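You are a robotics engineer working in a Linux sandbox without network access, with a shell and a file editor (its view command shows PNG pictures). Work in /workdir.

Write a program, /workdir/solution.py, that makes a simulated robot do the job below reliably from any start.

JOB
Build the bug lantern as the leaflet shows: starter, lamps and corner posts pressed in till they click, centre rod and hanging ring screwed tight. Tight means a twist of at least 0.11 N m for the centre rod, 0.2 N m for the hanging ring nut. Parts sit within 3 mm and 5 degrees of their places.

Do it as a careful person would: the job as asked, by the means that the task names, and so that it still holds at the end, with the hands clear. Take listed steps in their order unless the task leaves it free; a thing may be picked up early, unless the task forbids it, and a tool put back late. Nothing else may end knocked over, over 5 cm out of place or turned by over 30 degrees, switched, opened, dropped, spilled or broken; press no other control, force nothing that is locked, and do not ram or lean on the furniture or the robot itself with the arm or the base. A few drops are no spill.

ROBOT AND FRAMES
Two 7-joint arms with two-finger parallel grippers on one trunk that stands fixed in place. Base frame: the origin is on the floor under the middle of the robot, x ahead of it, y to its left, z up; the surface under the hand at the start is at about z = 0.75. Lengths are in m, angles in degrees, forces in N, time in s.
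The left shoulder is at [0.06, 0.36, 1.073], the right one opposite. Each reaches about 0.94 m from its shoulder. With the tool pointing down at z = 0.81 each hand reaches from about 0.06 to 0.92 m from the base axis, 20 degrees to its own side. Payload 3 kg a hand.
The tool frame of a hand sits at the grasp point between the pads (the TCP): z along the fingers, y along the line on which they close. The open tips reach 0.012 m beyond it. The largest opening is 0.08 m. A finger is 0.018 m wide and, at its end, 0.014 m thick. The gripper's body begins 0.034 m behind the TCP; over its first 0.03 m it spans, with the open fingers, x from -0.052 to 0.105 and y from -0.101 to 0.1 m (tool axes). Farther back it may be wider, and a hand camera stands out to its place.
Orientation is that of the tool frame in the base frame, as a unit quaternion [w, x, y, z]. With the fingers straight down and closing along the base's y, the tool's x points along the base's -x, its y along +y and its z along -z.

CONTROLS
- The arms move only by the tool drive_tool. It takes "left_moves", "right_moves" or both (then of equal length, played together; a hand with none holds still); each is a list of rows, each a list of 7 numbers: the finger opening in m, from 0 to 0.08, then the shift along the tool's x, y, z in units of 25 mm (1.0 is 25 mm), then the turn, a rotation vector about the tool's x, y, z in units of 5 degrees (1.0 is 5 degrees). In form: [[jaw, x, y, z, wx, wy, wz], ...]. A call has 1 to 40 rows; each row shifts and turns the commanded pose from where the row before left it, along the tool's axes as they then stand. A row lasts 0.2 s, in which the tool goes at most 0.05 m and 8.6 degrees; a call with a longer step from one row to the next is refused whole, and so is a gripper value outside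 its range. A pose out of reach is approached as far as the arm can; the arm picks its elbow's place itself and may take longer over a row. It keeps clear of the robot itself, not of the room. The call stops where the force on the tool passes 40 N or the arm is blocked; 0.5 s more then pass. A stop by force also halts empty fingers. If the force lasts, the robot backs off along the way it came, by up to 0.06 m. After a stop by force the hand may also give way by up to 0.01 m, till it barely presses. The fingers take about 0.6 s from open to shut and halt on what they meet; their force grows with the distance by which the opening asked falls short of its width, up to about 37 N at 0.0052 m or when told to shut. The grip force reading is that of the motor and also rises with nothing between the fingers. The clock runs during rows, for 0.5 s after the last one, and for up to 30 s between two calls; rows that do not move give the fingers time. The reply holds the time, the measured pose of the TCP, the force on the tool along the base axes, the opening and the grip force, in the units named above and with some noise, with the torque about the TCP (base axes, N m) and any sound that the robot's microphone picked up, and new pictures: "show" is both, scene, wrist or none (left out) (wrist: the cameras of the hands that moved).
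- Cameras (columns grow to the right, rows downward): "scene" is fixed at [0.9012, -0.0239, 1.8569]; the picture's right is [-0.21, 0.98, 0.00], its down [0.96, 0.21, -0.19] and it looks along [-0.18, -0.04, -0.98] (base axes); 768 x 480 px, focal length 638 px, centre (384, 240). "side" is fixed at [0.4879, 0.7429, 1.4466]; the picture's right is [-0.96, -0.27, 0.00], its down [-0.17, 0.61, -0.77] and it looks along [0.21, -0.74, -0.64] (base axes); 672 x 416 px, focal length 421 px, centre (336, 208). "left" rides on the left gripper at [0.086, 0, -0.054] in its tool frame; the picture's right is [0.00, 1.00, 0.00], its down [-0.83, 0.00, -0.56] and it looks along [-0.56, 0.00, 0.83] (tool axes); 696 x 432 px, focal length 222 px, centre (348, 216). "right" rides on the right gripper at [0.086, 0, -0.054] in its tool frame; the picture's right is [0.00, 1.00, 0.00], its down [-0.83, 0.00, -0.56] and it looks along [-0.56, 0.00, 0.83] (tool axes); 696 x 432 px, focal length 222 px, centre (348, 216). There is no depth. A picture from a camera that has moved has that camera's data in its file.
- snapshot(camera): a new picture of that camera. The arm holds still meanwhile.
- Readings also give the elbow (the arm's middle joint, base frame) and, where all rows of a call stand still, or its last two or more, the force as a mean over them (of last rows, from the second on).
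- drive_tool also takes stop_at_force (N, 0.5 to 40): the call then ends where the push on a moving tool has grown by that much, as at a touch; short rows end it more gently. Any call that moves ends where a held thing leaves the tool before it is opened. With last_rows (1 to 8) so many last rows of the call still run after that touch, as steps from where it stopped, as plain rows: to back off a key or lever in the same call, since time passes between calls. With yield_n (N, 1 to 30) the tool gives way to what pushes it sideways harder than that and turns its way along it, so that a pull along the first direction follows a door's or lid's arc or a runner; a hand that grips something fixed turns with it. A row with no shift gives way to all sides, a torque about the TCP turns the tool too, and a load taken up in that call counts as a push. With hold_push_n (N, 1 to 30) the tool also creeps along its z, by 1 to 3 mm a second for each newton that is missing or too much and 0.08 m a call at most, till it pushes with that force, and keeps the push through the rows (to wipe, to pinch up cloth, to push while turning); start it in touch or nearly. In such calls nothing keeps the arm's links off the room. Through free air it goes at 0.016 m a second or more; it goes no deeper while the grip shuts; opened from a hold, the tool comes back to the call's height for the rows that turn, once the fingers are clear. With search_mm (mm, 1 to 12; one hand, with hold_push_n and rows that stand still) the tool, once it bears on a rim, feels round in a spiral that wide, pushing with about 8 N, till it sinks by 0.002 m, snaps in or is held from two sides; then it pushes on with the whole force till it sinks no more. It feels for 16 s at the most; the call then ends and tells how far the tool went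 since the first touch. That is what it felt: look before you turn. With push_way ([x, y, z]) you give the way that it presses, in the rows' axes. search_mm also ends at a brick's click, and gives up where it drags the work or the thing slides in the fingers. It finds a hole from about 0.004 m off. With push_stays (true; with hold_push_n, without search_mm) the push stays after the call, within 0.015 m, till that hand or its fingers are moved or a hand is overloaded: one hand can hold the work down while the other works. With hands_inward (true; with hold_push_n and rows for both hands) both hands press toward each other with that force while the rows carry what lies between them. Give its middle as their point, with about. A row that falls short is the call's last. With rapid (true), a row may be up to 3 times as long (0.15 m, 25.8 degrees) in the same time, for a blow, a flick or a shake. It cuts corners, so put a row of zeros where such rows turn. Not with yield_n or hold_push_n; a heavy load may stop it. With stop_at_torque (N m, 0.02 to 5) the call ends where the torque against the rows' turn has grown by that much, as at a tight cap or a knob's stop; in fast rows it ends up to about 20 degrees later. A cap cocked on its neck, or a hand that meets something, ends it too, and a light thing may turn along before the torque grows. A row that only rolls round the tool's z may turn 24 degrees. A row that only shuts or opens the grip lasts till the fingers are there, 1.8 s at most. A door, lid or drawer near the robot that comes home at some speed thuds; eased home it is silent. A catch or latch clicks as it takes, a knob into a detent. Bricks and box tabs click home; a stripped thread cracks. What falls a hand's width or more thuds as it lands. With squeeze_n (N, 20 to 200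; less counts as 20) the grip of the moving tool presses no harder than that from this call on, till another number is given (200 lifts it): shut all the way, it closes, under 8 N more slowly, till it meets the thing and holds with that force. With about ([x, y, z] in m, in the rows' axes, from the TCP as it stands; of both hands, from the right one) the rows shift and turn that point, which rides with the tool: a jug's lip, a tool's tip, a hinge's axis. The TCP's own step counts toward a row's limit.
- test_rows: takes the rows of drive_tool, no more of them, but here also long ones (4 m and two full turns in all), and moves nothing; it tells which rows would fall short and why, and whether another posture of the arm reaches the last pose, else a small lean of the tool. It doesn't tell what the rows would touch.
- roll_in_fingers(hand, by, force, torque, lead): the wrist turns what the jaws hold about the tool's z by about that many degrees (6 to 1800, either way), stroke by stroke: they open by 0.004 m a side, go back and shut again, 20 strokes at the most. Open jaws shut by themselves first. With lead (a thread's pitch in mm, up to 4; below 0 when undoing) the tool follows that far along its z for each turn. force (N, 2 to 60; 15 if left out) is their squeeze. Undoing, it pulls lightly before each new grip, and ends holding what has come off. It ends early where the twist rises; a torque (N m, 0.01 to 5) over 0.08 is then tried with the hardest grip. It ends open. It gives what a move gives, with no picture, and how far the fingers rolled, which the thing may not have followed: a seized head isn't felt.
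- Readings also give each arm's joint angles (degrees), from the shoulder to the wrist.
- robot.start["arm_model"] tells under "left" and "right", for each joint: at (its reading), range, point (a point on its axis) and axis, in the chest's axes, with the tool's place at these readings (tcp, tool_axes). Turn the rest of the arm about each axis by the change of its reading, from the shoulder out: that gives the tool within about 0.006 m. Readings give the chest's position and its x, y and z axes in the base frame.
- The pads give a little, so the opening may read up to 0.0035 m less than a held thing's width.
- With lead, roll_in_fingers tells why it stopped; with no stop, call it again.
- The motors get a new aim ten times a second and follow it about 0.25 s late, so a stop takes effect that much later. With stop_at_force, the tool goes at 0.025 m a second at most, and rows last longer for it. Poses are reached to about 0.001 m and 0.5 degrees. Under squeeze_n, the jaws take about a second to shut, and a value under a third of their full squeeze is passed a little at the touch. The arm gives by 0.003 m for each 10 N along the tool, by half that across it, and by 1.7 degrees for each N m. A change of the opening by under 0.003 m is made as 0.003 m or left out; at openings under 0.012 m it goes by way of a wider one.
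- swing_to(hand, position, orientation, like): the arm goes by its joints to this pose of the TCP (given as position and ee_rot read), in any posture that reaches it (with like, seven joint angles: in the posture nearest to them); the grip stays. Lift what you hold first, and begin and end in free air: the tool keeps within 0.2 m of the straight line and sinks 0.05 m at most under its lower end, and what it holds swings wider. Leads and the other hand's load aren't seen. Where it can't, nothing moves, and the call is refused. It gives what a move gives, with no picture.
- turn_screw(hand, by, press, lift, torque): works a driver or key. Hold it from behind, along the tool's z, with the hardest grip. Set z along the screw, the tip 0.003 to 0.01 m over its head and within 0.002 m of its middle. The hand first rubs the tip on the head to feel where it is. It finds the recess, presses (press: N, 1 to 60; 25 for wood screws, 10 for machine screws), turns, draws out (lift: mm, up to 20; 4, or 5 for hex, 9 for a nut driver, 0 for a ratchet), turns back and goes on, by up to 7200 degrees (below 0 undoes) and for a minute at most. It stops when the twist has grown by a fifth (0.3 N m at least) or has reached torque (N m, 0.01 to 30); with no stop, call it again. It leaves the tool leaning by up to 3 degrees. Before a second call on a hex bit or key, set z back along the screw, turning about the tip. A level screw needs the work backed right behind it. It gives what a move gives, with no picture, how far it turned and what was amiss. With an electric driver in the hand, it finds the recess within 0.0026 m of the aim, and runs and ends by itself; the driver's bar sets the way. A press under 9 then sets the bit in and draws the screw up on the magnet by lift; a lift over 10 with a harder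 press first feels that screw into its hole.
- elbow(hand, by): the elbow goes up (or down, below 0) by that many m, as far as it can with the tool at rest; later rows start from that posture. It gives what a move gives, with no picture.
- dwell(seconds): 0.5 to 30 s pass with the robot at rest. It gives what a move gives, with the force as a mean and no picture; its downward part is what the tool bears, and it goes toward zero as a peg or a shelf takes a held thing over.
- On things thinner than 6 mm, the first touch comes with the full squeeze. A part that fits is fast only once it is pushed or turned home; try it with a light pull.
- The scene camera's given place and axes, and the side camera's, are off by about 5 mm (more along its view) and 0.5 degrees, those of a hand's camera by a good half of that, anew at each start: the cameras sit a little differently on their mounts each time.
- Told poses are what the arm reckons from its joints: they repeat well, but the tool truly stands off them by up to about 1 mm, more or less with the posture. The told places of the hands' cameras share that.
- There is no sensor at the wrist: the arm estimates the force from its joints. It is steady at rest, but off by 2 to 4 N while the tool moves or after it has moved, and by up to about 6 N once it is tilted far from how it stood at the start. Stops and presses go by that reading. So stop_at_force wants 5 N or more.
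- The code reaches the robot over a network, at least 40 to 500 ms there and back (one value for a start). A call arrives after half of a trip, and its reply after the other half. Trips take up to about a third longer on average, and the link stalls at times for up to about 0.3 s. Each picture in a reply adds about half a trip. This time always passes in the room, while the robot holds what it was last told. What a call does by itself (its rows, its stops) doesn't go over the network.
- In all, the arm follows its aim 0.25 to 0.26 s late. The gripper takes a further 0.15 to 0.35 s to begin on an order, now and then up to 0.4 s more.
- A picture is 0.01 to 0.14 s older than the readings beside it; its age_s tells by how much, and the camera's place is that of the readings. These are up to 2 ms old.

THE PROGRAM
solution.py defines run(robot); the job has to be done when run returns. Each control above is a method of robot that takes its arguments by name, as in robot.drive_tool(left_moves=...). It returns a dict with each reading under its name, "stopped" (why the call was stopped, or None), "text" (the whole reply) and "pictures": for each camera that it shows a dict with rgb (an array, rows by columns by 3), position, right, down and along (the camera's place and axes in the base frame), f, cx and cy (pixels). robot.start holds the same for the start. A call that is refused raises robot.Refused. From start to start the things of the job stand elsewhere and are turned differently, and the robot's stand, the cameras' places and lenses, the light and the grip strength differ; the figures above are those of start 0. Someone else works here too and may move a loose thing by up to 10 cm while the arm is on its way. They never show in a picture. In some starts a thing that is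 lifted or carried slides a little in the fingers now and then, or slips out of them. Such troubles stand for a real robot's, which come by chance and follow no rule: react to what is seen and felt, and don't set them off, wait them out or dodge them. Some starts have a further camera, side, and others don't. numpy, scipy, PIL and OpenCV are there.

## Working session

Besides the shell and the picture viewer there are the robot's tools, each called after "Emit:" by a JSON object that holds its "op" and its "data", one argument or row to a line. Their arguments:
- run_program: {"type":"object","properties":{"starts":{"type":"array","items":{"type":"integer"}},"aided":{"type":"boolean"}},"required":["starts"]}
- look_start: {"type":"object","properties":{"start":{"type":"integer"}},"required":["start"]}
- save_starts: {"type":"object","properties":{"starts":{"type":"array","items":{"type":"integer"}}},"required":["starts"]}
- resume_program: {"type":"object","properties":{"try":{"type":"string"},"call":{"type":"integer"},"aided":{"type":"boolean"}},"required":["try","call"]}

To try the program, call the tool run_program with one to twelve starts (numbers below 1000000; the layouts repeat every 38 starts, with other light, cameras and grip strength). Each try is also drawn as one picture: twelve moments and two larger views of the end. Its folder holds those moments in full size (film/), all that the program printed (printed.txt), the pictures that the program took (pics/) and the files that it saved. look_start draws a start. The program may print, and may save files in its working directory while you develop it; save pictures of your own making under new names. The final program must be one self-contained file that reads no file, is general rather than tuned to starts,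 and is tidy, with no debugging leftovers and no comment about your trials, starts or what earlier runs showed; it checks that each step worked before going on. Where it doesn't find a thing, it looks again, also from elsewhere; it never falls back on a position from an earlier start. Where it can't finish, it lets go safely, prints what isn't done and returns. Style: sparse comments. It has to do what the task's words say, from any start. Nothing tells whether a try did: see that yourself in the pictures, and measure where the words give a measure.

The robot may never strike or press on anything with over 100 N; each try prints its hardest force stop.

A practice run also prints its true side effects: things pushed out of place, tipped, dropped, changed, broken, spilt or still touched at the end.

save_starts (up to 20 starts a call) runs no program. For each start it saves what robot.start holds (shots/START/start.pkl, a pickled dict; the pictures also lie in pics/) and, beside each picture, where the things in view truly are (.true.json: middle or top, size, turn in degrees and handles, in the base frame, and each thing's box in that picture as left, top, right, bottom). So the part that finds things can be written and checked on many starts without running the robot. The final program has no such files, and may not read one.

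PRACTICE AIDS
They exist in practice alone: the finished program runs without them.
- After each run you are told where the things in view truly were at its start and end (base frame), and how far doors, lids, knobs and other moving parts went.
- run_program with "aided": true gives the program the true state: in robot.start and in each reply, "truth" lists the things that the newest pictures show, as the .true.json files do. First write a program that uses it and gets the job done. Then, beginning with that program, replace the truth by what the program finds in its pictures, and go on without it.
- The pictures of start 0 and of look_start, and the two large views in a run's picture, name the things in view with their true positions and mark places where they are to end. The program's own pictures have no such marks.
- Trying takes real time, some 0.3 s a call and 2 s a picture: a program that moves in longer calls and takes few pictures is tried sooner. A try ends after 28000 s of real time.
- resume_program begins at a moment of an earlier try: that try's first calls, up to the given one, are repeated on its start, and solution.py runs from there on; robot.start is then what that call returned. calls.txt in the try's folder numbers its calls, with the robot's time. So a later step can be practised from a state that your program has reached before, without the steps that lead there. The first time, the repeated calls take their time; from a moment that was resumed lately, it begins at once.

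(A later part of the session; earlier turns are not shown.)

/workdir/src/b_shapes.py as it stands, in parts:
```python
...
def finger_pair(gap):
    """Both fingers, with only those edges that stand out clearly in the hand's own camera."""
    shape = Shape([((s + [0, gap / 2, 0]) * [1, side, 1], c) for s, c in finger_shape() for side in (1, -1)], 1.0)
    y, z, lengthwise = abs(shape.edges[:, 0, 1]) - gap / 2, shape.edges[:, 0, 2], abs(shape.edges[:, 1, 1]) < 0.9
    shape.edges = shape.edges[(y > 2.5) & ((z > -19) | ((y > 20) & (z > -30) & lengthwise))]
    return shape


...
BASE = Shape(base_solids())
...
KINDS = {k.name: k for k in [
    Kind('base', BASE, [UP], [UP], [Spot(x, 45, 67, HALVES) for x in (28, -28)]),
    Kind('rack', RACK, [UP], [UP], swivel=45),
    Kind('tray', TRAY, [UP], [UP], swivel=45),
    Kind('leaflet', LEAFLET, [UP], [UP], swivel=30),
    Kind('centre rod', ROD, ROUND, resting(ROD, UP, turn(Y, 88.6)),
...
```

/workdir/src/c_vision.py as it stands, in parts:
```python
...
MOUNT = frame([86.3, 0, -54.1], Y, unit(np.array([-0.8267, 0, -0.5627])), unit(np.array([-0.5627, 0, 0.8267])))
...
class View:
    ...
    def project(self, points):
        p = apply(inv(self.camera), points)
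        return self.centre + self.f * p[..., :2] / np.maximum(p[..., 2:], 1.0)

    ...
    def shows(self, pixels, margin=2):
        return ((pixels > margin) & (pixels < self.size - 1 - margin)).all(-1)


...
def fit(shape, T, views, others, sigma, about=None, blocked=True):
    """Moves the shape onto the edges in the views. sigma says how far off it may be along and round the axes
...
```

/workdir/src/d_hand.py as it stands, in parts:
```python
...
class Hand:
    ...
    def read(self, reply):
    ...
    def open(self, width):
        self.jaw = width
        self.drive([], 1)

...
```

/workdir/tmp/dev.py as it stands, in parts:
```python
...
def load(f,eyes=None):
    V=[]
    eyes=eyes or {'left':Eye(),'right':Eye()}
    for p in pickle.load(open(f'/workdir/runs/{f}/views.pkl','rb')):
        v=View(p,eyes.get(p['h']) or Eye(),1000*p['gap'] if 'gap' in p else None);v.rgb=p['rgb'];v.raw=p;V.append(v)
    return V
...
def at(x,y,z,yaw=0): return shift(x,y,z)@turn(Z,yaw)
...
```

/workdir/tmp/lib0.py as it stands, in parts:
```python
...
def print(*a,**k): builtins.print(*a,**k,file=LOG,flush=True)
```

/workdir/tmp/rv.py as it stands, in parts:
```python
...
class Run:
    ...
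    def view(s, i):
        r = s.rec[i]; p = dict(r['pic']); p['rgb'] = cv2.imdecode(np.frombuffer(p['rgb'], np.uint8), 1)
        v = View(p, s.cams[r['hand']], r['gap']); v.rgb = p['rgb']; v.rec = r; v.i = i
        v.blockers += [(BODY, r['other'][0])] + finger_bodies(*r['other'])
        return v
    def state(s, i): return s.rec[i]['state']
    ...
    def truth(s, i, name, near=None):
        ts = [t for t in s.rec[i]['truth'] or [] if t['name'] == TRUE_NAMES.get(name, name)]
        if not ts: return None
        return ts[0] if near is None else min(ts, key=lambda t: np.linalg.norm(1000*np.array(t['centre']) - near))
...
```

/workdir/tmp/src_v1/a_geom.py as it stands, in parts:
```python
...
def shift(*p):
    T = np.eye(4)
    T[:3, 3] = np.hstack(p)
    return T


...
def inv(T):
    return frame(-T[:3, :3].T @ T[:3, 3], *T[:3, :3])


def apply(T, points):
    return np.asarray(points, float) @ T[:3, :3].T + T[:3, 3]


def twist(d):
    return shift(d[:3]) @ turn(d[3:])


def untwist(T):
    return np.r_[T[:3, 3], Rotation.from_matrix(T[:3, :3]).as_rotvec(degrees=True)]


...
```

View /workdir/tmp/a.jpg

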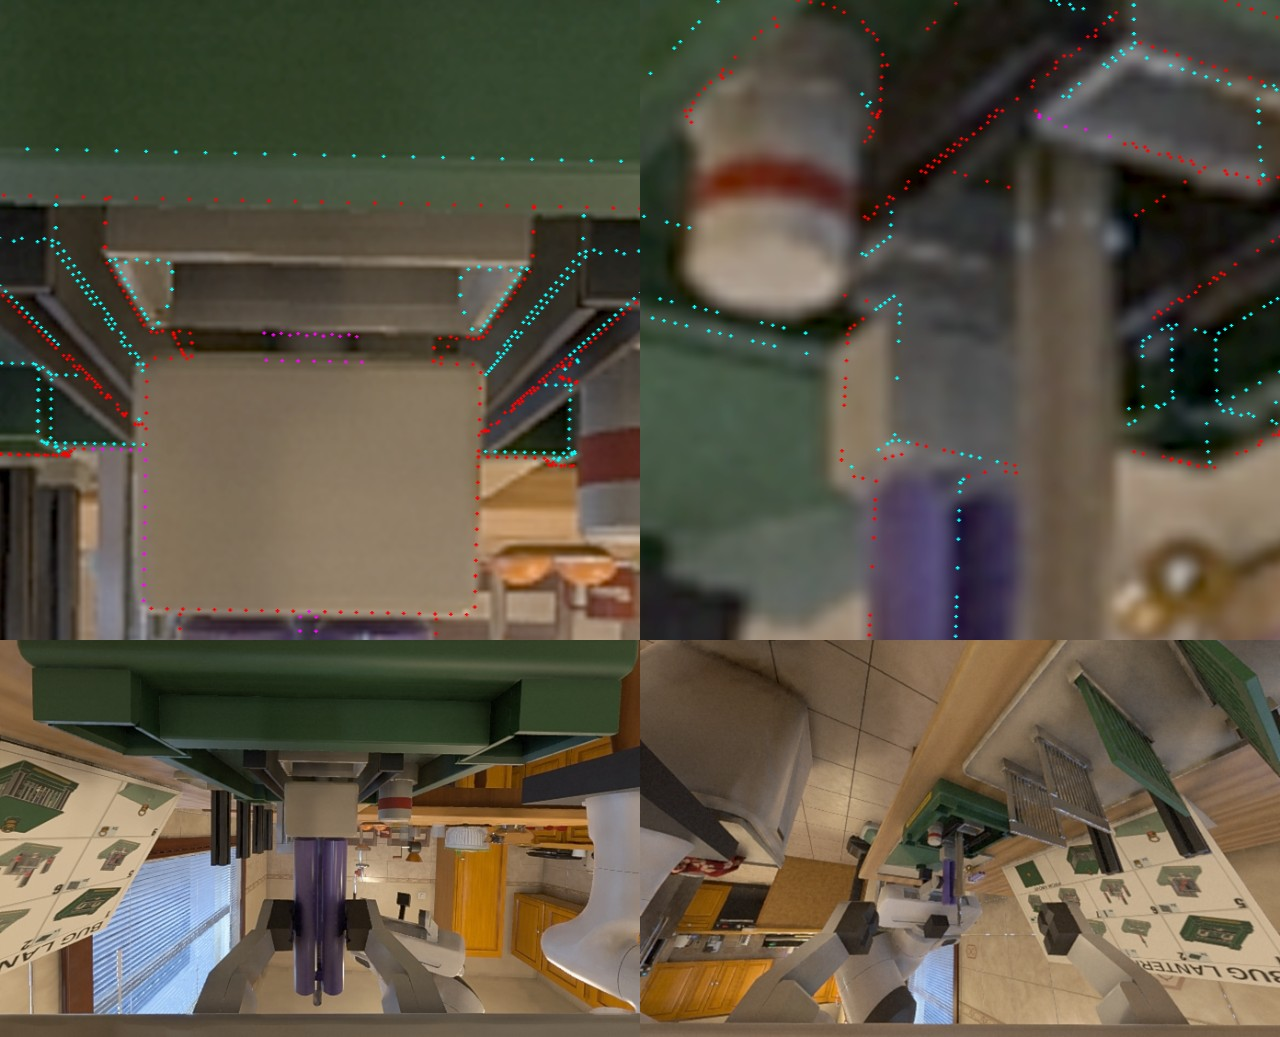

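```bash
cd /workdir; for r in 305 309 326 332; do echo == $r; grep -B3 'STROKE [2-5] ' runs/010_start$r/log.txt | grep 'gap 5' | head -4 | cut -c18-140; grep 'SCREW' runs/010_start$r/log.txt | head -1 | cut -c18-; done
cat > tmp/t21.py <<'EOF'
exec(open('/workdir/tmp/rv.py').read())
for n in (305,309,326,332):
    R=Run(f'010_start{n}')
    for i in range(len(R)):
        r=R.rec[i]
        if 200<r['t']<340 and R.truth(i,'centre rod') : print(n,i,r['hand'],int(r['t']),R.truth(i,'centre rod')['centre'],R.truth(i,'base')['centre'] if R.truth(i,'base') else None, r['gap'], R.view(i).tool[:3,3], r['pic']['f'], r['pic']['cx'], r['pic']['cy'])
EOF
OMP_NUM_THREADS=1 python3 tmp/t21.py
```

```text
== 305
    #72 r drive 3  [647.5 102.8 918.4] q [43 46 -7 73  5 62 99] F [1.8, -3.7, 0.3] T [-0.23, 0.05, 0.0] gap 5.5/32  {'right
    #80 r drive 3  [647.2 102.8 917.9] q [43 46 -7 73  6 62 98] F [1.2, -2.0, -0.2] T [-0.37, 0.1, -0.16] gap 5.5/33  {'rig
    #88 r drive 3  [646.8 103.1 917.4] q [43 46 -7 73  5 61 99] F [-2.0, -3.1, 1.0] T [-0.24, -0.04, -0.11] gap 5.5/32  {'r
    #98 r drive 3  [645.6 105.2 915.7] q [43 46 -7 73  6 62 98] F [-1.5, 2.1, -3.0] T [-0.31, -0.06, 0.01] gap 5.5/32  {'ri
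  SCREW height 33.1 q 0.68 ERR [ 0.2  2.2 -0.9] tilt 0.7/0 yaw -92.1/-2.0 base ERR [ 0.5  1.7 -1.9] tilt 0.1/0 yaw -92.2/-92.0
== 309
    #76 l drive 3  [661.9 149.8 918. ] q [  -5   28   26  106  -16   49 -182] F [3.7, 1.1, 0.5] T [0.03, -0.04, -0.02] gap 
    #84 l drive 3  [662.  150.1 917.1] q [  -6   28   27  107  -17   49 -182] F [1.5, -2.5, 0.3] T [-0.11, 0.15, 0.1] gap 5
    #92 l drive 3  [661.7 149.8 917.2] q [  -6   28   28  107  -18   49 -181] F [3.6, -1.3, -0.1] T [-0.2, 0.09, 0.12] gap 
    #102 l drive 3  [661.4 150.3 916.9] q [  -7   29   29  107  -18   49 -181] F [-0.6, 0.3, -2.6] T [-0.22, 0.02, -0.07] g
  SCREW height 32.8 q 0.70 ERR [-0.3  0.5 -1.2] tilt 0.5/0 yaw -88.4/-2.0 base ERR [-0.7  0.2 -1.6] tilt 0.1/0 yaw -91.2/-91.0
== 326
    #118 r drive 3  [702.1  -4.6 918.5] q [ 41  44 -16  78  13  61  82] F [-2.8, -1.5, 2.0] T [0.5, -0.27, 0.03] gap 5.6/42
    #126 r drive 3  [701.7  -4.5 917.5] q [ 42  44 -17  78  14  60  82] F [-0.5, 4.7, 2.7] T [0.02, -0.08, -0.22] gap 5.6/4
    #134 r drive 3  [701.8  -4.4 916.4] q [ 41  44 -16  78  13  60  83] F [-2.2, -0.3, 1.9] T [0.46, 0.25, -0.05] gap 5.6/4
    #144 r drive 3  [702.   -4.5 916.2] q [ 41  44 -17  78  14  60  82] F [-1.0, -0.8, 0.8] T [0.1, 0.02, -0.07] gap 5.6/42
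  SCREW height 33.1 q 0.69 ERR [ 0.4 -0.6 -0.9] tilt 0.1/0 yaw 90.6/-2.0 base ERR [ 0.1 -1.1 -2. ] tilt 0.0/0 yaw 90.4/90.0
== 332
    #60 r drive 3  [704.5  -5.4 917. ] q [ 36  43 -10  78   8  60  84] F [0.4, 3.0, -1.2] T [0.0, -0.09, 0.03] gap 5.7/40  
    #68 r drive 3  [705.1  -6.3 917.1] q [ 36  43 -10  78   8  60  83] F [4.3, -2.0, -0.8] T [0.04, 0.1, -0.01] gap 5.7/40 
    #76 r drive 3  [704.6  -5.2 917.1] q [ 36  43 -10  78   8  60  84] F [-0.8, 0.1, -0.2] T [0.22, 0.1, 0.12] gap 5.7/40  
    #86 r drive 3  [704.7  -5.9 915.6] q [ 36  43 -10  78   8  59  83] F [1.6, -0.8, -3.9] T [0.07, 0.15, 0.06] gap 5.7/40 
  SCREW height 32.1 q 0.64 ERR [ 1.9  0.8 -1.9] tilt 0.1/0 yaw -176.3/2.0 base ERR [ 0.8  1.4 -1.7] tilt 0.1/0 yaw -177.8/-178.0
305 16 right 203 [0.649, 0.104, 0.891] [0.648, 0.102, 0.773] 5.5 [649.63 105.65 944.57] 222.4 348.0 216.0
305 17 left 203 [0.649, 0.104, 0.891] [0.648, 0.102, 0.773] 80.0 [533.31 302.34 950.5 ] 222.4 348.0 216.0
305 18 right 217 [0.647, 0.103, 0.866] [0.647, 0.103, 0.773] 10.6 [647.92 106.5  964.72] 222.4 348.0 216.0
305 19 left 217 [0.647, 0.103, 0.866] [0.647, 0.103, 0.773] 80.0 [533.22 302.34 950.5 ] 222.4 348.0 216.0
305 20 right 226 [0.647, 0.103, 0.866] [0.647, 0.103, 0.773] 79.8 [647.83 104.44 974.22] 222.4 348.0 216.0
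305 21 left 286 [0.646, 0.104, 0.864] [0.646, 0.104, 0.773] 80.0 [533.22 302.34 950.5 ] 222.4 348.0 216.0
305 22 right 286 [0.646, 0.104, 0.864] [0.646, 0.104, 0.773] 13.700000000000001 [647.41 104.16 916.98] 222.4 348.0 216.0
309 20 left 232 [0.662, 0.15, 0.864] [0.662, 0.15, 0.773] 13.700000000000001 [662.72 149.91 917.25] 222.4 348.0 216.0
309 21 right 232 [0.662, 0.15, 0.864] [0.662, 0.15, 0.773] 10.6 [ 538.86 -270.25 1039.72] 222.4 348.0 216.0
309 22 left 293 [0.662, 0.15, 0.862] [0.662, 0.15, 0.773] 13.700000000000001 [661.88 150.2  916.3 ] 222.4 348.0 216.0
309 23 right 293 [0.662, 0.15, 0.862] [0.662, 0.15, 0.773] 10.6 [ 538.86 -270.25 1039.62] 222.4 348.0 216.0
326 22 right 203 [0.85, -0.329, 0.834] [0.727, -0.009, 0.773] 80.0 [ 784.39 -340.81  990.4 ] 222.4 348.0 216.0
326 23 right 208 [0.85, -0.329, 0.834] [0.727, -0.009, 0.773] 80.0 [730.02 -99.56 989.98] 222.4 348.0 216.0
326 24 left 240 [0.85, -0.329, 0.834] [0.727, -0.009, 0.773] 80.0 [619.49 239.82 991.08] 222.4 348.0 216.0
326 25 left 244 [0.85, -0.329, 0.834] [0.727, -0.009, 0.773] 80.0 [770.36 290.22 990.  ] 222.4 348.0 216.0
326 26 left 249 [0.85, -0.329, 0.834] [0.727, -0.009, 0.773] 80.0 [700.67  50.11 990.31] 222.4 348.0 216.0
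326 27 right 257 [0.85, -0.329, 0.834] [0.727, -0.009, 0.773] 80.0 [ 620.24 -261.02  988.93] 222.4 348.0 216.0
326 28 right 261 [0.85, -0.329, 0.834] [0.727, -0.009, 0.773] 80.0 [ 770.64 -309.63  990.  ] 222.4 348.0 216.0
326 29 right 266 [0.85, -0.329, 0.834] [0.727, -0.009, 0.773] 80.0 [699.74 -69.81 990.2 ] 222.4 348.0 216.0
326 30 right 306 [0.85, -0.329, 0.834] [0.727, -0.009, 0.773] 80.0 [729.44  17.82 849.5 ] 222.4 348.0 216.0
326 31 right 322 [0.85, -0.329, 0.834] [0.702, -0.005, 0.773] 72.8 [703.08  22.77 853.76] 222.4 348.0 216.0
326 32 right 329 [0.85, -0.329, 0.834] [0.702, -0.005, 0.773] 79.8 [ 851.4  -329.25  944.58] 222.4 348.0 216.0
332 14 left 246 [0.705, -0.007, 0.864] [0.705, -0.007, 0.773] 80.0 [590.84 193.37 949.79] 222.4 348.0 216.0
332 15 right 246 [0.705, -0.007, 0.864] [0.705, -0.007, 0.773] 13.700000000000001 [707.22  -6.95 916.78] 222.4 348.0 216.0
332 16 left 318 [0.705, -0.006, 0.862] [0.705, -0.006, 0.773] 80.0 [590.85 193.47 949.79] 222.4 348.0 216.0
332 17 right 318 [0.705, -0.006, 0.862] [0.705, -0.006, 0.773] 13.700000000000001 [707.03  -6.42 915.07] 222.4 348.0 216.0
```

```bash
cd /workdir; cat > tmp/t22.py <<'EOF'
exec(open('/workdir/tmp/rv.py').read())
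n=sys.argv[1]
R=Run(f'010_start{n}')
out=[]
for i in range(len(R)):
    r=R.rec[i]; st=R.state(i)
    if any(h=='base' and nm=='roof' for nm,T,h in st) or i>230: break
    v=R.view(i); t=R.truth(i,'base')
    rec=dict(i=i,hand=r['hand'],tool=v.tool,gap=r['gap'],t=r['t'],mount=r['mount'])
    held=R.held(i)
    if t:
        B=at(t['centre'][0]*1000,t['centre'][1]*1000,750,t['yaw'])
        c=v.project(apply(B,[0,0,35]))
        if v.shows(c,20):
            oth=[(KINDS[nm].shape,T) for k,(nm,T,h) in enumerate(st) if T is not None and k>0 and k!=3]
            T=B
            for s in ([2,2,1.5,.5,.5,1],[1,1,1,.4,.4,.4]):
                T,q,H=fit(BASE,T,[v],oth,s,T@shift(0,0,35))
            rec.update(B=B,seen=inv(v.camera)@T,q=q,H=H,axes=(inv(v.camera)@T))
    if not(held and st[held[0]][2]==r['hand']):
        pair,T=finger_pair(r['gap']),v.tool
        for s in ([3,3,3,.1,.1,.1],[1,1,1,.3,.3,.3]):
            T,q,H=fit(pair,T,[v],[],s,v.tool,blocked=False)
        rec.update(fseen=inv(v.camera)@T,fq=q,fH=H)
    out.append(rec)
pickle.dump(out,open(f'/workdir/tmp/obs{n}.pkl','wb'))
EOF
for n in 305 326; do OMP_NUM_THREADS=1 python3 tmp/t22.py $n & done; wait; for n in 309 332; do OMP_NUM_THREADS=1 python3 tmp/t22.py $n & done; wait
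cat > tmp/t23.py <<'EOF'
exec(open('/workdir/tmp/rv.py').read())
np.set_printoptions(precision=2,suppress=True)
for n in sys.argv[1:]:
  obs=pickle.load(open(f'/workdir/tmp/obs{n}.pkl','rb'))
  for hand in ('left','right'):
    O=[o for o in obs if o['hand']==hand and o.get('q',0)>0.4]
    def W(H,d): return np.linalg.cholesky(np.linalg.inv(np.linalg.inv(H+1e-3*np.eye(6))+np.diag(np.square(d)))).T
    Ws=[W(o['H'],[.5,.5,.3,.1,.1,.3]) for o in O]
    def res(d):
        m=MOUNT@twist(d)
        return np.array([untwist(inv(o['B']@shift(0,0,35))@o['tool']@m@o['seen']@shift(0,0,35)) for o in O])
    d=least_squares(lambda d:np.concatenate([w@r for w,r in zip(Ws,res(d))]),np.zeros(6),loss='soft_l1').x
    r=res(d)
    F=[untwist(inv(MOUNT)@inv(o['fseen'])) for o in obs if o['hand']==hand and o.get('fq',0)>0.6]
    Ft=[untwist(MOUNT@twist(d)@o['fseen']) for o in obs if o['hand']==hand and o.get('fq',0)>0.6 and o['gap']>70]
    Fs=[untwist(MOUNT@twist(d)@o['fseen']) for o in obs if o['hand']==hand and o.get('fq',0)>0.6 and o['gap']<70]
    print(n,hand,len(O),'BA',d,'used',untwist(inv(MOUNT)@O[-1]['mount']));print('   resid mean',np.median(r,0),'sd',1.5*np.median(abs(r-np.median(r,0)),0))
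    print('   fingers in tool 80',np.median(Ft,0),np.std(Ft,0)[:3],' narrow',np.median(Fs,0))
EOF
OMP_NUM_THREADS=1 python3 tmp/t23.py 305 309 326 332
```

```text
305 left 77 BA [ 1.37 -1.68  2.21 -0.01 -0.15 -0.14] used [ 0.82 -0.44  2.89  0.15 -0.08 -0.18]
   resid mean [-0.18 -0.23  0.15 -0.05  0.17  0.11] sd [0.4  0.18 0.58 0.23 0.28 0.12]
   fingers in tool 80 [ 1.2   0.36 -0.09  0.06 -0.19  0.08] [0.03 0.03 0.02]  narrow [ 0.3   0.39  0.52  0.09 -0.01  0.1 ]
305 right 64 BA [-0.75  0.54 -2.07  0.24  0.14 -0.05] used [-0.37 -0.27 -0.01  0.05  0.26 -0.1 ]
   resid mean [-0.9  -0.04  0.08 -0.13 -0.14  0.26] sd [0.9  0.47 0.57 0.23 0.42 0.13]
   fingers in tool 80 [ 0.66 -0.59 -1.97  0.06  0.08  0.1 ] [0.02 0.02 0.01]  narrow [ 0.17 -0.57 -1.66  0.06  0.32  0.07]
309 left 126 BA [ 2.32 -3.89 -2.39 -0.33 -0.11 -0.32] used [ 2.26 -2.57 -2.26 -0.   -0.1  -0.25]
   resid mean [ 0.56 -0.33 -0.12  0.14 -0.05 -0.1 ] sd [0.61 0.36 0.56 0.31 0.19 0.35]
   fingers in tool 80 [ 0.85  0.08  0.08  0.05 -0.47 -0.05] [0.14 0.02 0.1 ]  narrow [ 0.74  0.06  0.18  0.08 -0.2  -0.05]
309 right 90 BA [ 0.29 -2.1   3.22 -0.19  0.46  0.06] used [ 0.98 -1.19  4.36 -0.11  0.45  0.09]
   resid mean [-0.52 -0.09 -0.   -0.23 -0.07 -0.24] sd [0.67 0.59 0.5  0.18 0.16 0.21]
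   fingers in tool 80 [ 1.23 -0.61 -0.58 -0.01 -0.14 -0.04] [0.07 0.02 0.03]  narrow [ 0.76 -0.65 -0.27 -0.01  0.1  -0.09]
326 left 62 BA [ 0.36  0.1  -0.16 -0.19  0.13  0.11] used [-0.2   0.62  0.2  -0.03  0.06  0.19]
   resid mean [ 0.24  0.13 -0.02  0.08 -0.05  0.03] sd [0.77 0.53 0.42 0.24 0.26 0.22]
   fingers in tool 80 [ 0.43  0.68 -0.22  0.01 -0.19 -0.12] [0.03 0.04 0.03]  narrow [-0.21  0.73  0.23  0.05 -0.   -0.08]
326 right 60 BA [ 1.82  1.95 -2.93 -0.13 -0.2  -0.11] used [ 1.17  1.54 -1.66 -0.09 -0.04 -0.15]
   resid mean [-0.6  -0.1   0.07  0.1   0.02  0.08] sd [1.01 0.28 0.59 0.36 0.31 0.15]
   fingers in tool 80 [ 0.33  0.35 -1.36  0.07 -0.11  0.07] [0.02 0.02 0.01]  narrow [-0.05  0.29 -1.1   0.04  0.09  0.06]
332 left 66 BA [ 0.85 -2.23 -3.04 -0.13 -0.05 -0.03] used [ 0.78 -0.63 -2.3  -0.05 -0.1  -0.01]
   resid mean [ 0.03  0.52  0.08  0.01 -0.02 -0.  ] sd [0.62 0.7  1.15 0.39 0.11 0.11]
   fingers in tool 80 [ 1.59  0.13  0.24 -0.06 -0.12 -0.09] [0.04 0.01 0.03]  narrow [ 0.84  0.12  0.77 -0.02  0.03 -0.06]
332 right 64 BA [ 1.71  1.05 -0.04  0.05 -0.16 -0.06] used [ 0.85  0.95  1.36 -0.05  0.   -0.01]
   resid mean [-0.69 -0.82  0.11 -0.09 -0.19 -0.01] sd [0.92 0.62 0.67 0.31 0.31 0.09]
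   fingers in tool 80 [ 0.7   0.61 -1.08  0.13 -0.01  0.01] [0.05 0.03 0.03]  narrow [ 0.39  0.54 -0.85  0.12  0.25  0.02]
```

```bash
cd /workdir; wc -l src/*; cat src/a_geom.py src/b_shapes.py
```

```text
  205 src/a_geom.py
  173 src/b_shapes.py
  322 src/c_vision.py
  133 src/d_hand.py
  294 src/e_plan.py
  392 src/f_job.py
  204 src/z_dev.py
 1723 total
"""Builds the bug lantern in the leaflet's order. Lengths are in mm, angles in degrees."""
import functools
import itertools
from dataclasses import dataclass, replace

import cv2
import numpy as np
from scipy.optimize import least_squares
from scipy.spatial import ConvexHull, cKDTree
from scipy.spatial.transform import Rotation

X, Y, Z = np.eye(3)
TABLE = 750.0
RNG = np.random.default_rng(1)


# ---------------------------------------------------------------- geometry

def unit(v):
    return v / (np.linalg.norm(v, axis=-1, keepdims=True) + 1e-12)


def shift(*p):
    T = np.eye(4)
    T[:3, 3] = np.hstack(p)
    return T


def turn(axis, angle=1.0):
    T = np.eye(4)
    T[:3, :3] = Rotation.from_rotvec(np.multiply(axis, angle), degrees=True).as_matrix()
    return T


def frame(p, x, y, z):
    T = shift(p)
    T[:3, :3] = np.column_stack([x, y, z])
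    return T


def inv(T):
    return frame(-T[:3, :3].T @ T[:3, 3], *T[:3, :3])


def apply(T, points):
    return np.asarray(points, float) @ T[:3, :3].T + T[:3, 3]


def twist(d):
    return shift(d[:3]) @ turn(d[3:])


def untwist(T):
    return np.r_[T[:3, 3], Rotation.from_matrix(T[:3, :3]).as_rotvec(degrees=True)]


def apart(A, B):
    d = untwist(inv(A) @ B)
    return np.linalg.norm(d[:3]), np.linalg.norm(d[3:])


def above(T, height):
    return shift(0, 0, height) @ T


def spun(T, point, axis, angle):
    return shift(point) @ turn(axis, angle) @ shift(-np.asarray(point)) @ T


def angle_between(a, b):
    return np.degrees(np.arccos(np.clip(np.sum(a * b, -1), -1, 1)))


def yaw_of(T):
    return np.degrees(np.arctan2(T[1, 0], T[0, 0]))


def wrap(angle, period=360):
    return (angle + period / 2) % period - period / 2


def box(x0, x1, y0, y1, z0, z1):
    return np.array(list(itertools.product((x0, x1), (y0, y1), (z0, z1))), float)


def disc(r, z, sides=16):
    a = np.arange(sides) * 2 * np.pi / sides
    r = r * 2 / (1 + np.cos(np.pi / sides))
    return np.column_stack([r * np.cos(a), r * np.sin(a), np.full(sides, float(z))])


def drum(r, z0, z1):
    return np.vstack([disc(r, z0), disc(r, z1)])


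def rounded(w, d, r, z):
    a = np.radians([0, 30, 60, 90])
    arc = np.column_stack([w - r + r * np.cos(a), d - r + r * np.sin(a), np.full(4, float(z))])
    return np.vstack([arc, arc[::-1] * [-1, 1, 1], arc * [-1, -1, 1], arc[::-1] * [1, -1, 1]])


def oblong(w, d, z):
    return np.array([[w, d, z], [-w, d, z], [-w, -d, z], [w, -d, z]], float)


def walls(*outlines):
    """The convex pieces of a closed wall whose cross-section runs through the given outlines."""
    rings = np.array(outlines)
    return [np.vstack([rings[:, i - 1], rings[:, i]]) for i in range(rings.shape[1])]


def chamfered(wall, z0, z1):
    return (0, z0), (0, z1), (0.25 * wall, z1), (wall, z1 - wall), (wall, z0)


def socket(w, d, wall, z0, z1):
    return walls(*[oblong(w - inset, d - inset, z) for inset, z in chamfered(wall, z0, z1)])


def sleeve(r, wall, z0, z1):
    return walls(*[disc(r - inset, z, 12) for inset, z in chamfered(wall, z0, z1)])


def paint(colour, solids, T=np.eye(4)):
    return [(apply(T, s), colour) for s in solids]


GREEN, CREAM, BLACK, GREY, WOOD, VIOLET, BRASS, STEEL, RED, WHITE, PAD = range(11)
COLOURS = np.array([(40, 68, 40), (195, 175, 145), (32, 30, 30), (155, 140, 122), (160, 112, 68), (120, 88, 145),
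                    (185, 125, 35), (135, 122, 105), (160, 35, 30), (175, 165, 150), (55, 48, 48)], float)


class Shape:
    """A union of coloured convex solids, with points sampled along its edges and over its skin."""

    def __init__(self, solids, pitch=2.0):
        self.solids, self.pitch = solids, pitch
        planes, edges, skin = [], [], []
        for points, _ in solids:
            hull = ConvexHull(points)
            faces = np.unique(np.round(hull.equations, 3) + 0.0, axis=0)
            planes.append(faces)
            for i, corners in enumerate(hull.simplices):
                for k, j in enumerate(hull.neighbors[i]):
                    n1, n2 = hull.equations[i, :3], hull.equations[j, :3]
                    if j > i and n1 @ n2 < 0.995:
                        a, b = points[np.delete(corners, k)]
                        n = max(1, round(np.linalg.norm(b - a) / pitch))
                        along = a + np.outer((np.arange(n) + 0.5) / n, b - a)
                        edges.append(np.hstack([along, np.tile(np.r_[unit(b - a), n1, n2], (n, 1))]))
            low, high = points.min(0), points.max(0)
            lattice = np.stack(np.meshgrid(*[np.linspace(a, b, int((b - a) / 7) + 2) for a, b in zip(low, high)]), -1)
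            lattice = lattice.reshape(-1, 3)
            height = lattice @ faces[:, :3].T + faces[:, 3]
            lattice -= height.max(1, keepdims=True) * faces[height.argmax(1), :3]
            on = (abs(height.max(1)) < 4) & ((lattice @ faces[:, :3].T + faces[:, 3]).max(1) < 0.2)
            skin += [points, lattice[on]]
        most = max(map(len, planes))
        self.planes = np.array([np.resize(p, (most, 4)) for p in planes], np.float32)
        self.colours = np.array([c for _, c in solids])
        self.low = np.array([p.min(0) for p, _ in solids], np.float32)
        self.high = np.array([p.max(0) for p, _ in solids], np.float32)
        edges = np.vstack(edges)
        self.edges = edges[RNG.permutation(len(edges))].reshape(-1, 4, 3)
        skin = np.vstack(skin + [edges[:, :3]])
        self.skin = skin[np.unique(np.round(skin / 4), axis=0, return_index=True)[1]]
        self.middle = (self.low.min(0) + self.high.max(0)).astype(float) / 2
        self.radius = np.linalg.norm(self.skin - self.middle, axis=1).max()

    def cast(self, origin, rays):
        """For the rays that hit: their indices, distances, colours and the normals there."""
        origin, rays = origin.astype(np.float32), rays.astype(np.float32)
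        to = self.middle - origin
        near = np.flatnonzero((rays @ to) ** 2 > to @ to - self.radius ** 2 - 1)
        slope = 1 / (rays[near] + 1e-9)
        enter, leave = np.zeros((1, 1), np.float32), np.full((1, 1), 1e5, np.float32)
        for k in range(3):
            a, b = (np.outer(slope[:, k], bound[:, k] - origin[k]) for bound in (self.low, self.high))
            enter, leave = np.maximum(enter, np.minimum(a, b)), np.minimum(leave, np.maximum(a, b))
        r, s = np.nonzero(enter <= leave)
        r = near[r]
        rate = np.einsum('nkj,nj->nk', self.planes[s, :, :3], rays[r]) + 1e-9
        t = -(self.planes[:, :, :3] @ origin + self.planes[:, :, 3])[s] / rate
        face = np.where(rate < 0, t, -1e9).argmax(1)
        enter = t[np.arange(len(r)), face]
        hit = np.flatnonzero((enter < np.where(rate > 0, t, 1e9).min(1)) & (enter > 0))
        hit = hit[np.argsort(enter[hit])]
        hit = hit[np.unique(r[hit], return_index=True)[1]]
        return r[hit], enter[hit], self.colours[s[hit]], self.planes[s[hit], face[hit], :3]


def joined(bodies):
    return Shape([(apply(T, s), c) for shape, T in bodies for s, c in shape.solids], bodies[0][0].pitch)


def cast(origin, rays, bodies):
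    """Distance, colour, normal and body index of what each ray meets first; bodies are (shape, pose) pairs."""
    depth = np.where(rays[:, 2] < -0.05, (TABLE - 0.5 - origin[2]) / np.minimum(rays[:, 2], -0.05), 1e4)
    colour, normal, owner = np.full(len(rays), WOOD), np.tile(Z, (len(rays), 1)), np.full(len(rays), -1)
    for k, (shape, T) in enumerate(bodies):
        i, t, c, n = shape.cast(apply(inv(T), origin), rays @ T[:3, :3])
        first = (t < depth[i]) | (owner[i] < 0)
        i = i[first]
        depth[i], colour[i], normal[i], owner[i] = t[first], c[first], n[first] @ T[:3, :3].T, k
    return depth, colour, normal, owner


# ---------------------------------------------------------------- the hand and the kit

def finger_shape():
    def slab(x, *section):
        return np.array([(s * x - 0.5, y, z) for y, z in section for s in (-1, 1)])

    body = [slab(8.75, (9.55, 10), (14.5, 10), (14.6, -5.5), (9.55, -5.5)),
            slab(9.4, (8.1, -5.5), (15.3, -5.5), (26.2, -21.8), (17.1, -21.8)),
            slab(9.4, (12.5, -24), (26.2, -21.8), (26.2, -34), (11, -34))]
    return paint(PAD, [slab(8.75, (0, 10), (9.55, 10), (9.55, -5.2), (0, -5.2))]) + paint(WHITE, body)


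def finger_pair(gap):
    """Both fingers, with only those edges that stand out clearly in the hand's own camera."""
    shape = Shape([((s + [0, gap / 2, 0]) * [1, side, 1], c) for s, c in finger_shape() for side in (1, -1)], 1.0)
    y, z, lengthwise = abs(shape.edges[:, 0, 1]) - gap / 2, shape.edges[:, 0, 2], abs(shape.edges[:, 1, 1]) < 0.9
    shape.edges = shape.edges[(y > 2.5) & ((z > -19) | ((y > 20) & (z > -30) & lengthwise))]
    return shape


FINGERS = [Shape([(s * [1, side, 1], c) for s, c in finger_shape()], 3.0) for side in (1, -1)]
HAND_BOXES = [(-20, 20, -103, 103, -48, -34), (-26, 26, -104, 104, -104, -48), (-53, -26, -17, 17, -82, -44),
              (74, 114, -15, 15, -84, -46), (26, 56, -8, 8, -100, -76), (56, 80, -8, 8, -90, -66),
              (-45, 45, -45, 45, -260, -94), (-75, -20, -80, -20, -150, -104)]
FINGER_BOXES = [(-9, 9, 0, 14.6, -5.5, 11), (-9.5, 9.5, 8, 20.5, -14, -5.5), (-9.5, 9.5, 11, 26.2, -34, -14)]
LINK = 62.0
PALM = Shape(paint(WHITE, [box(-15, 15, -100, 100, -60, -34)]), 20.0)
BODY = Shape(paint(WHITE, [box(*b) for b in HAND_BOXES]), 6.0)


def finger_bodies(tool, gap):
    return [(FINGERS[0], tool @ shift(0, gap / 2, 0)), (FINGERS[1], tool @ shift(0, -gap / 2, 0))]


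FLOOR = 30.0
QUARTERS = [turn(Z, a) for a in (0, 90, 180, 270)]
HALVES = QUARTERS[::2]
ROUND = [turn(Z, a) for a in range(0, 360, 30)]


def base_solids():
    slab = [rounded(78.5, 78.5, 1, 0), rounded(81.5, 81.5, 4, 3), rounded(81.5, 81.5, 4, 28.5),
            rounded(80, 80, 2.5, FLOOR)]
    solids = paint(GREEN, [np.vstack(slab)])
    for T in QUARTERS:
        solids += paint(GREEN, socket(13.3, 13.3, 3, FLOOR, 44), T @ shift(66, 66, 0))
        solids += paint(GREEN, [box(62.2, 70, -52.7, 52.7, FLOOR, 43.7)], T)
    for T in HALVES:
        solids += paint(BLACK, socket(48.5, 5, 3, FLOOR, 42), T @ shift(0, 28.5, 0))
        solids += paint(CREAM, socket(12.5, 19.5, 3.1, FLOOR, 43), T @ shift(34, 0, 0))
    return solids + paint(CREAM, sleeve(13.4, 2.8, FLOOR, 41), shift(0, -48, 0)) + paint(STEEL, [drum(3.1, FLOOR, 41)])


def tray_solids():
    rim = walls(rounded(125.5, 165.5, 13, 0), rounded(125.5, 165.5, 13, 11.5), rounded(123.5, 163.5, 11, 11.5),
                rounded(123.5, 163.5, 11, 0))
    return paint(GREY, [np.vstack([rounded(123.5, 163.5, 11, 0), rounded(123.5, 163.5, 11, 4)])] + rim)


def plate_solids(colour, w, h, bars, bar):
    rails = [box(-w, w, -1.5, 1.5, 0, 13.5), box(-w, w, -1.5, 1.5, h - 13.5, h)]
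    rails += [box(x, x + 8, -1.5, 1.5, 13.5, h - 13.5) for x in (-w, w - 8)]
    places = np.linspace(8 - w, w - 8, bars + 2)[1:-1]
    return paint(colour, rails + [box(x - bar, x + bar, -1.2, 1.2, 13.5, h - 13.5) for x in places])


def lamp_solids():
    tube = np.vstack([disc(6.25, 24, 12), disc(6.25, 99, 12), disc(4.7, 103, 12), disc(2, 105, 12)])
    return paint(CREAM, [box(-8.8, 8.8, -16, 16, 0, 24)]) + paint(VIOLET, [tube + [0, 7.2, 0], tube - [0, 7.2, 0]])


def ring_solids():
    hoop = walls(*[disc(13.6 + 2.2 * np.cos(a), 2.2 * np.sin(a), 14) for a in np.arange(10) * np.pi / 5])
    return paint(BRASS, [drum(12, 0, 16.5)]) + paint(BRASS, hoop, shift(0, 0, 31) @ turn(Y, 90))


def roof_solids():
    boss = walls(disc(13.8, 17), disc(13.8, 36), disc(3.6, 36), disc(3.6, 17))
    return paint(GREEN, [np.vstack([oblong(84, 84, 0), oblong(84, 84, 8.3), oblong(12, 12, 22)])] + boss)


RACK_SLOTS = {'wire grid': [shift(-42, y, 4) for y in (-126, -76)],
              'corner post': [shift(85, y, 4) for y in (-120, -40, 40, 120)],
              'guard panel': [shift(-42, y, 4) for y in (-22, 28, 78, 128)]}
ROD_SLOT = shift(95, -45, 4)


def rack_solids():
    sizes = {'wire grid': (48, 4.6), 'corner post': (13.2, 13.2), 'guard panel': (63, 4.6)}
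    return tray_solids() + [s for name, slots in RACK_SLOTS.items() for T in slots
                            for s in paint(GREY, socket(*sizes[name], 2.6, 0, 16), T)]


def holder_solids():
    lamps = [s for x in (30, 90) for s in paint(GREY, socket(12, 19.5, 3, 4, 12), shift(x, -110, 0))]
    return tray_solids() + lamps + paint(GREY, sleeve(11, 3, 0, 21), ROD_SLOT)


BASE = Shape(base_solids())
RACK = Shape(rack_solids(), 4.0)
TRAY = Shape(holder_solids(), 3.0)
LEAFLET = Shape(paint(CREAM, [box(0, 2, -210, 210, 0, 297)], turn(Y, 29)), 4.0)
ROD = Shape(paint(STEEL, [drum(7, 0, 89), drum(9.2, 89, 114.5), drum(2.5, 114.5, 160)]))
STARTER = Shape(paint(CREAM, [drum(10.4, 0, 20.3), drum(10.4, 27.3, 34)]) + paint(RED, [drum(10.4, 20.3, 27.3)]), 1.0)
LAMP = Shape(lamp_solids(), 1.5)
GRID = Shape(plate_solids(STEEL, 45, 100, 0, 0), 1.5)
POST = Shape(paint(BLACK, [box(-5.1, 5.1, -5.1, 5.1, 0, 120)] + [apply(T, box(2.6, 10, 2.6, 10, 0, 120)) for T in QUARTERS]))
PANEL = Shape(plate_solids(GREEN, 60, 104, 8, 1.5))
ROOF = Shape(roof_solids())
RING = Shape(ring_solids(), 1.0)


def resting(shape, *turns):
    """The poses in which the shape rests on the origin after each of these turns."""
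    poses = [T @ shift(-shape.middle) for T in turns]
    return [shift(0, 0, -apply(T, shape.skin)[:, 2].min()) @ T for T in poses]


@dataclass(eq=False)
class Spot:
    """A place to grip a part: its x and z, the width there and the ways the jaws may lie round the part's axis."""
    x: float
    z: float
    width: float
    spins: list
    cost: float = 0.0


@dataclass(eq=False)
class Kind:
    """turns leave it looking the same; seats are in the base's frame; depth is how far it goes in."""
    name: str
    shape: Shape
    turns: list
    rests: list
    spots: list = ()
    seats: list = ()
    depth: float = 0.0
    fastening: str = 'loose'
    quality: float = 0.6
    swivel: float = 180.0


UP, FLAT, ON_EDGE = np.eye(4), turn(Y, 90), turn(X, 90)
FLIP = shift(0, 0, 120) @ turn(X, 180)
CROSSWISE = QUARTERS[1::2]
KINDS = {k.name: k for k in [
    Kind('base', BASE, [UP], [UP], [Spot(x, 45, 67, HALVES) for x in (28, -28)]),
    Kind('rack', RACK, [UP], [UP], swivel=45),
    Kind('tray', TRAY, [UP], [UP], swivel=45),
    Kind('leaflet', LEAFLET, [UP], [UP], swivel=30),
    Kind('centre rod', ROD, ROUND, resting(ROD, UP, turn(Y, 88.6)),
         [Spot(0, 134, 5, ROUND), Spot(0, 70, 14, ROUND, 1)], [shift(0, 0, 36)], 5, 'screw'),
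    Kind('starter', STARTER, ROUND, resting(STARTER, UP, FLAT),
         [Spot(0, 27, 20.8, ROUND), Spot(0, 31, 20.8, ROUND, 0.7)], [shift(0, -48, FLOOR)], 11, 'press'),
    Kind('lamp', LAMP, HALVES, resting(LAMP, UP, turn(Y, 92), turn(X, 91.6)),
         [Spot(0, 12, 32, HALVES), Spot(0, 92, 12.5, CROSSWISE, 0.3), Spot(0, 12, 17.6, CROSSWISE, 0.3)]
         + [Spot(0, z, 27, HALVES) for z in (42, 67, 91)], [T @ shift(34, 0, FLOOR) for T in HALVES], 13, 'press'),
    Kind('wire grid', GRID, HALVES, resting(GRID, UP, ON_EDGE),
         [Spot(x, z, 3, HALVES, abs(x) / 40 + (z - 96) / 6) for x in (0, 8, -8, 16, -16, 24, -24, 34, -34, 42, -42) for z in (96, 101)],
         [T @ shift(0, 28.5, FLOOR) for T in HALVES], 12),
    Kind('corner post', POST, QUARTERS + [T @ FLIP for T in QUARTERS], resting(POST, UP, FLAT),
         [Spot(0, z, 20, QUARTERS) for z in (104, 16)] + [Spot(0, 60, 20, QUARTERS, 1)],
         [T @ shift(66, 66, FLOOR) for T in QUARTERS], 15, 'press'),
    Kind('guard panel', PANEL, HALVES, resting(PANEL, UP, ON_EDGE),
         [Spot(x, 100, 3, HALVES, abs(x) / 40) for x in (0, 18, -18, 28, -28, 37, -37)],
         [T @ shift(0, 66, 44) for T in QUARTERS], 106),
    Kind('roof', ROOF, QUARTERS, [UP], [Spot(0, 36, 27.6, ROUND)], [shift(0, 0, 150)], 40),
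    Kind('hanging ring', RING, HALVES, resting(RING, UP, *[FLAT @ turn(Z, a) for a in (0, 35, 90, -35)]),
         [Spot(0, 45, 4.4, CROSSWISE), Spot(0, 11, 24, ROUND)], [shift(0, 0, 190) @ T for T in ROUND[:6]], 0, 'screw'),
]}
```

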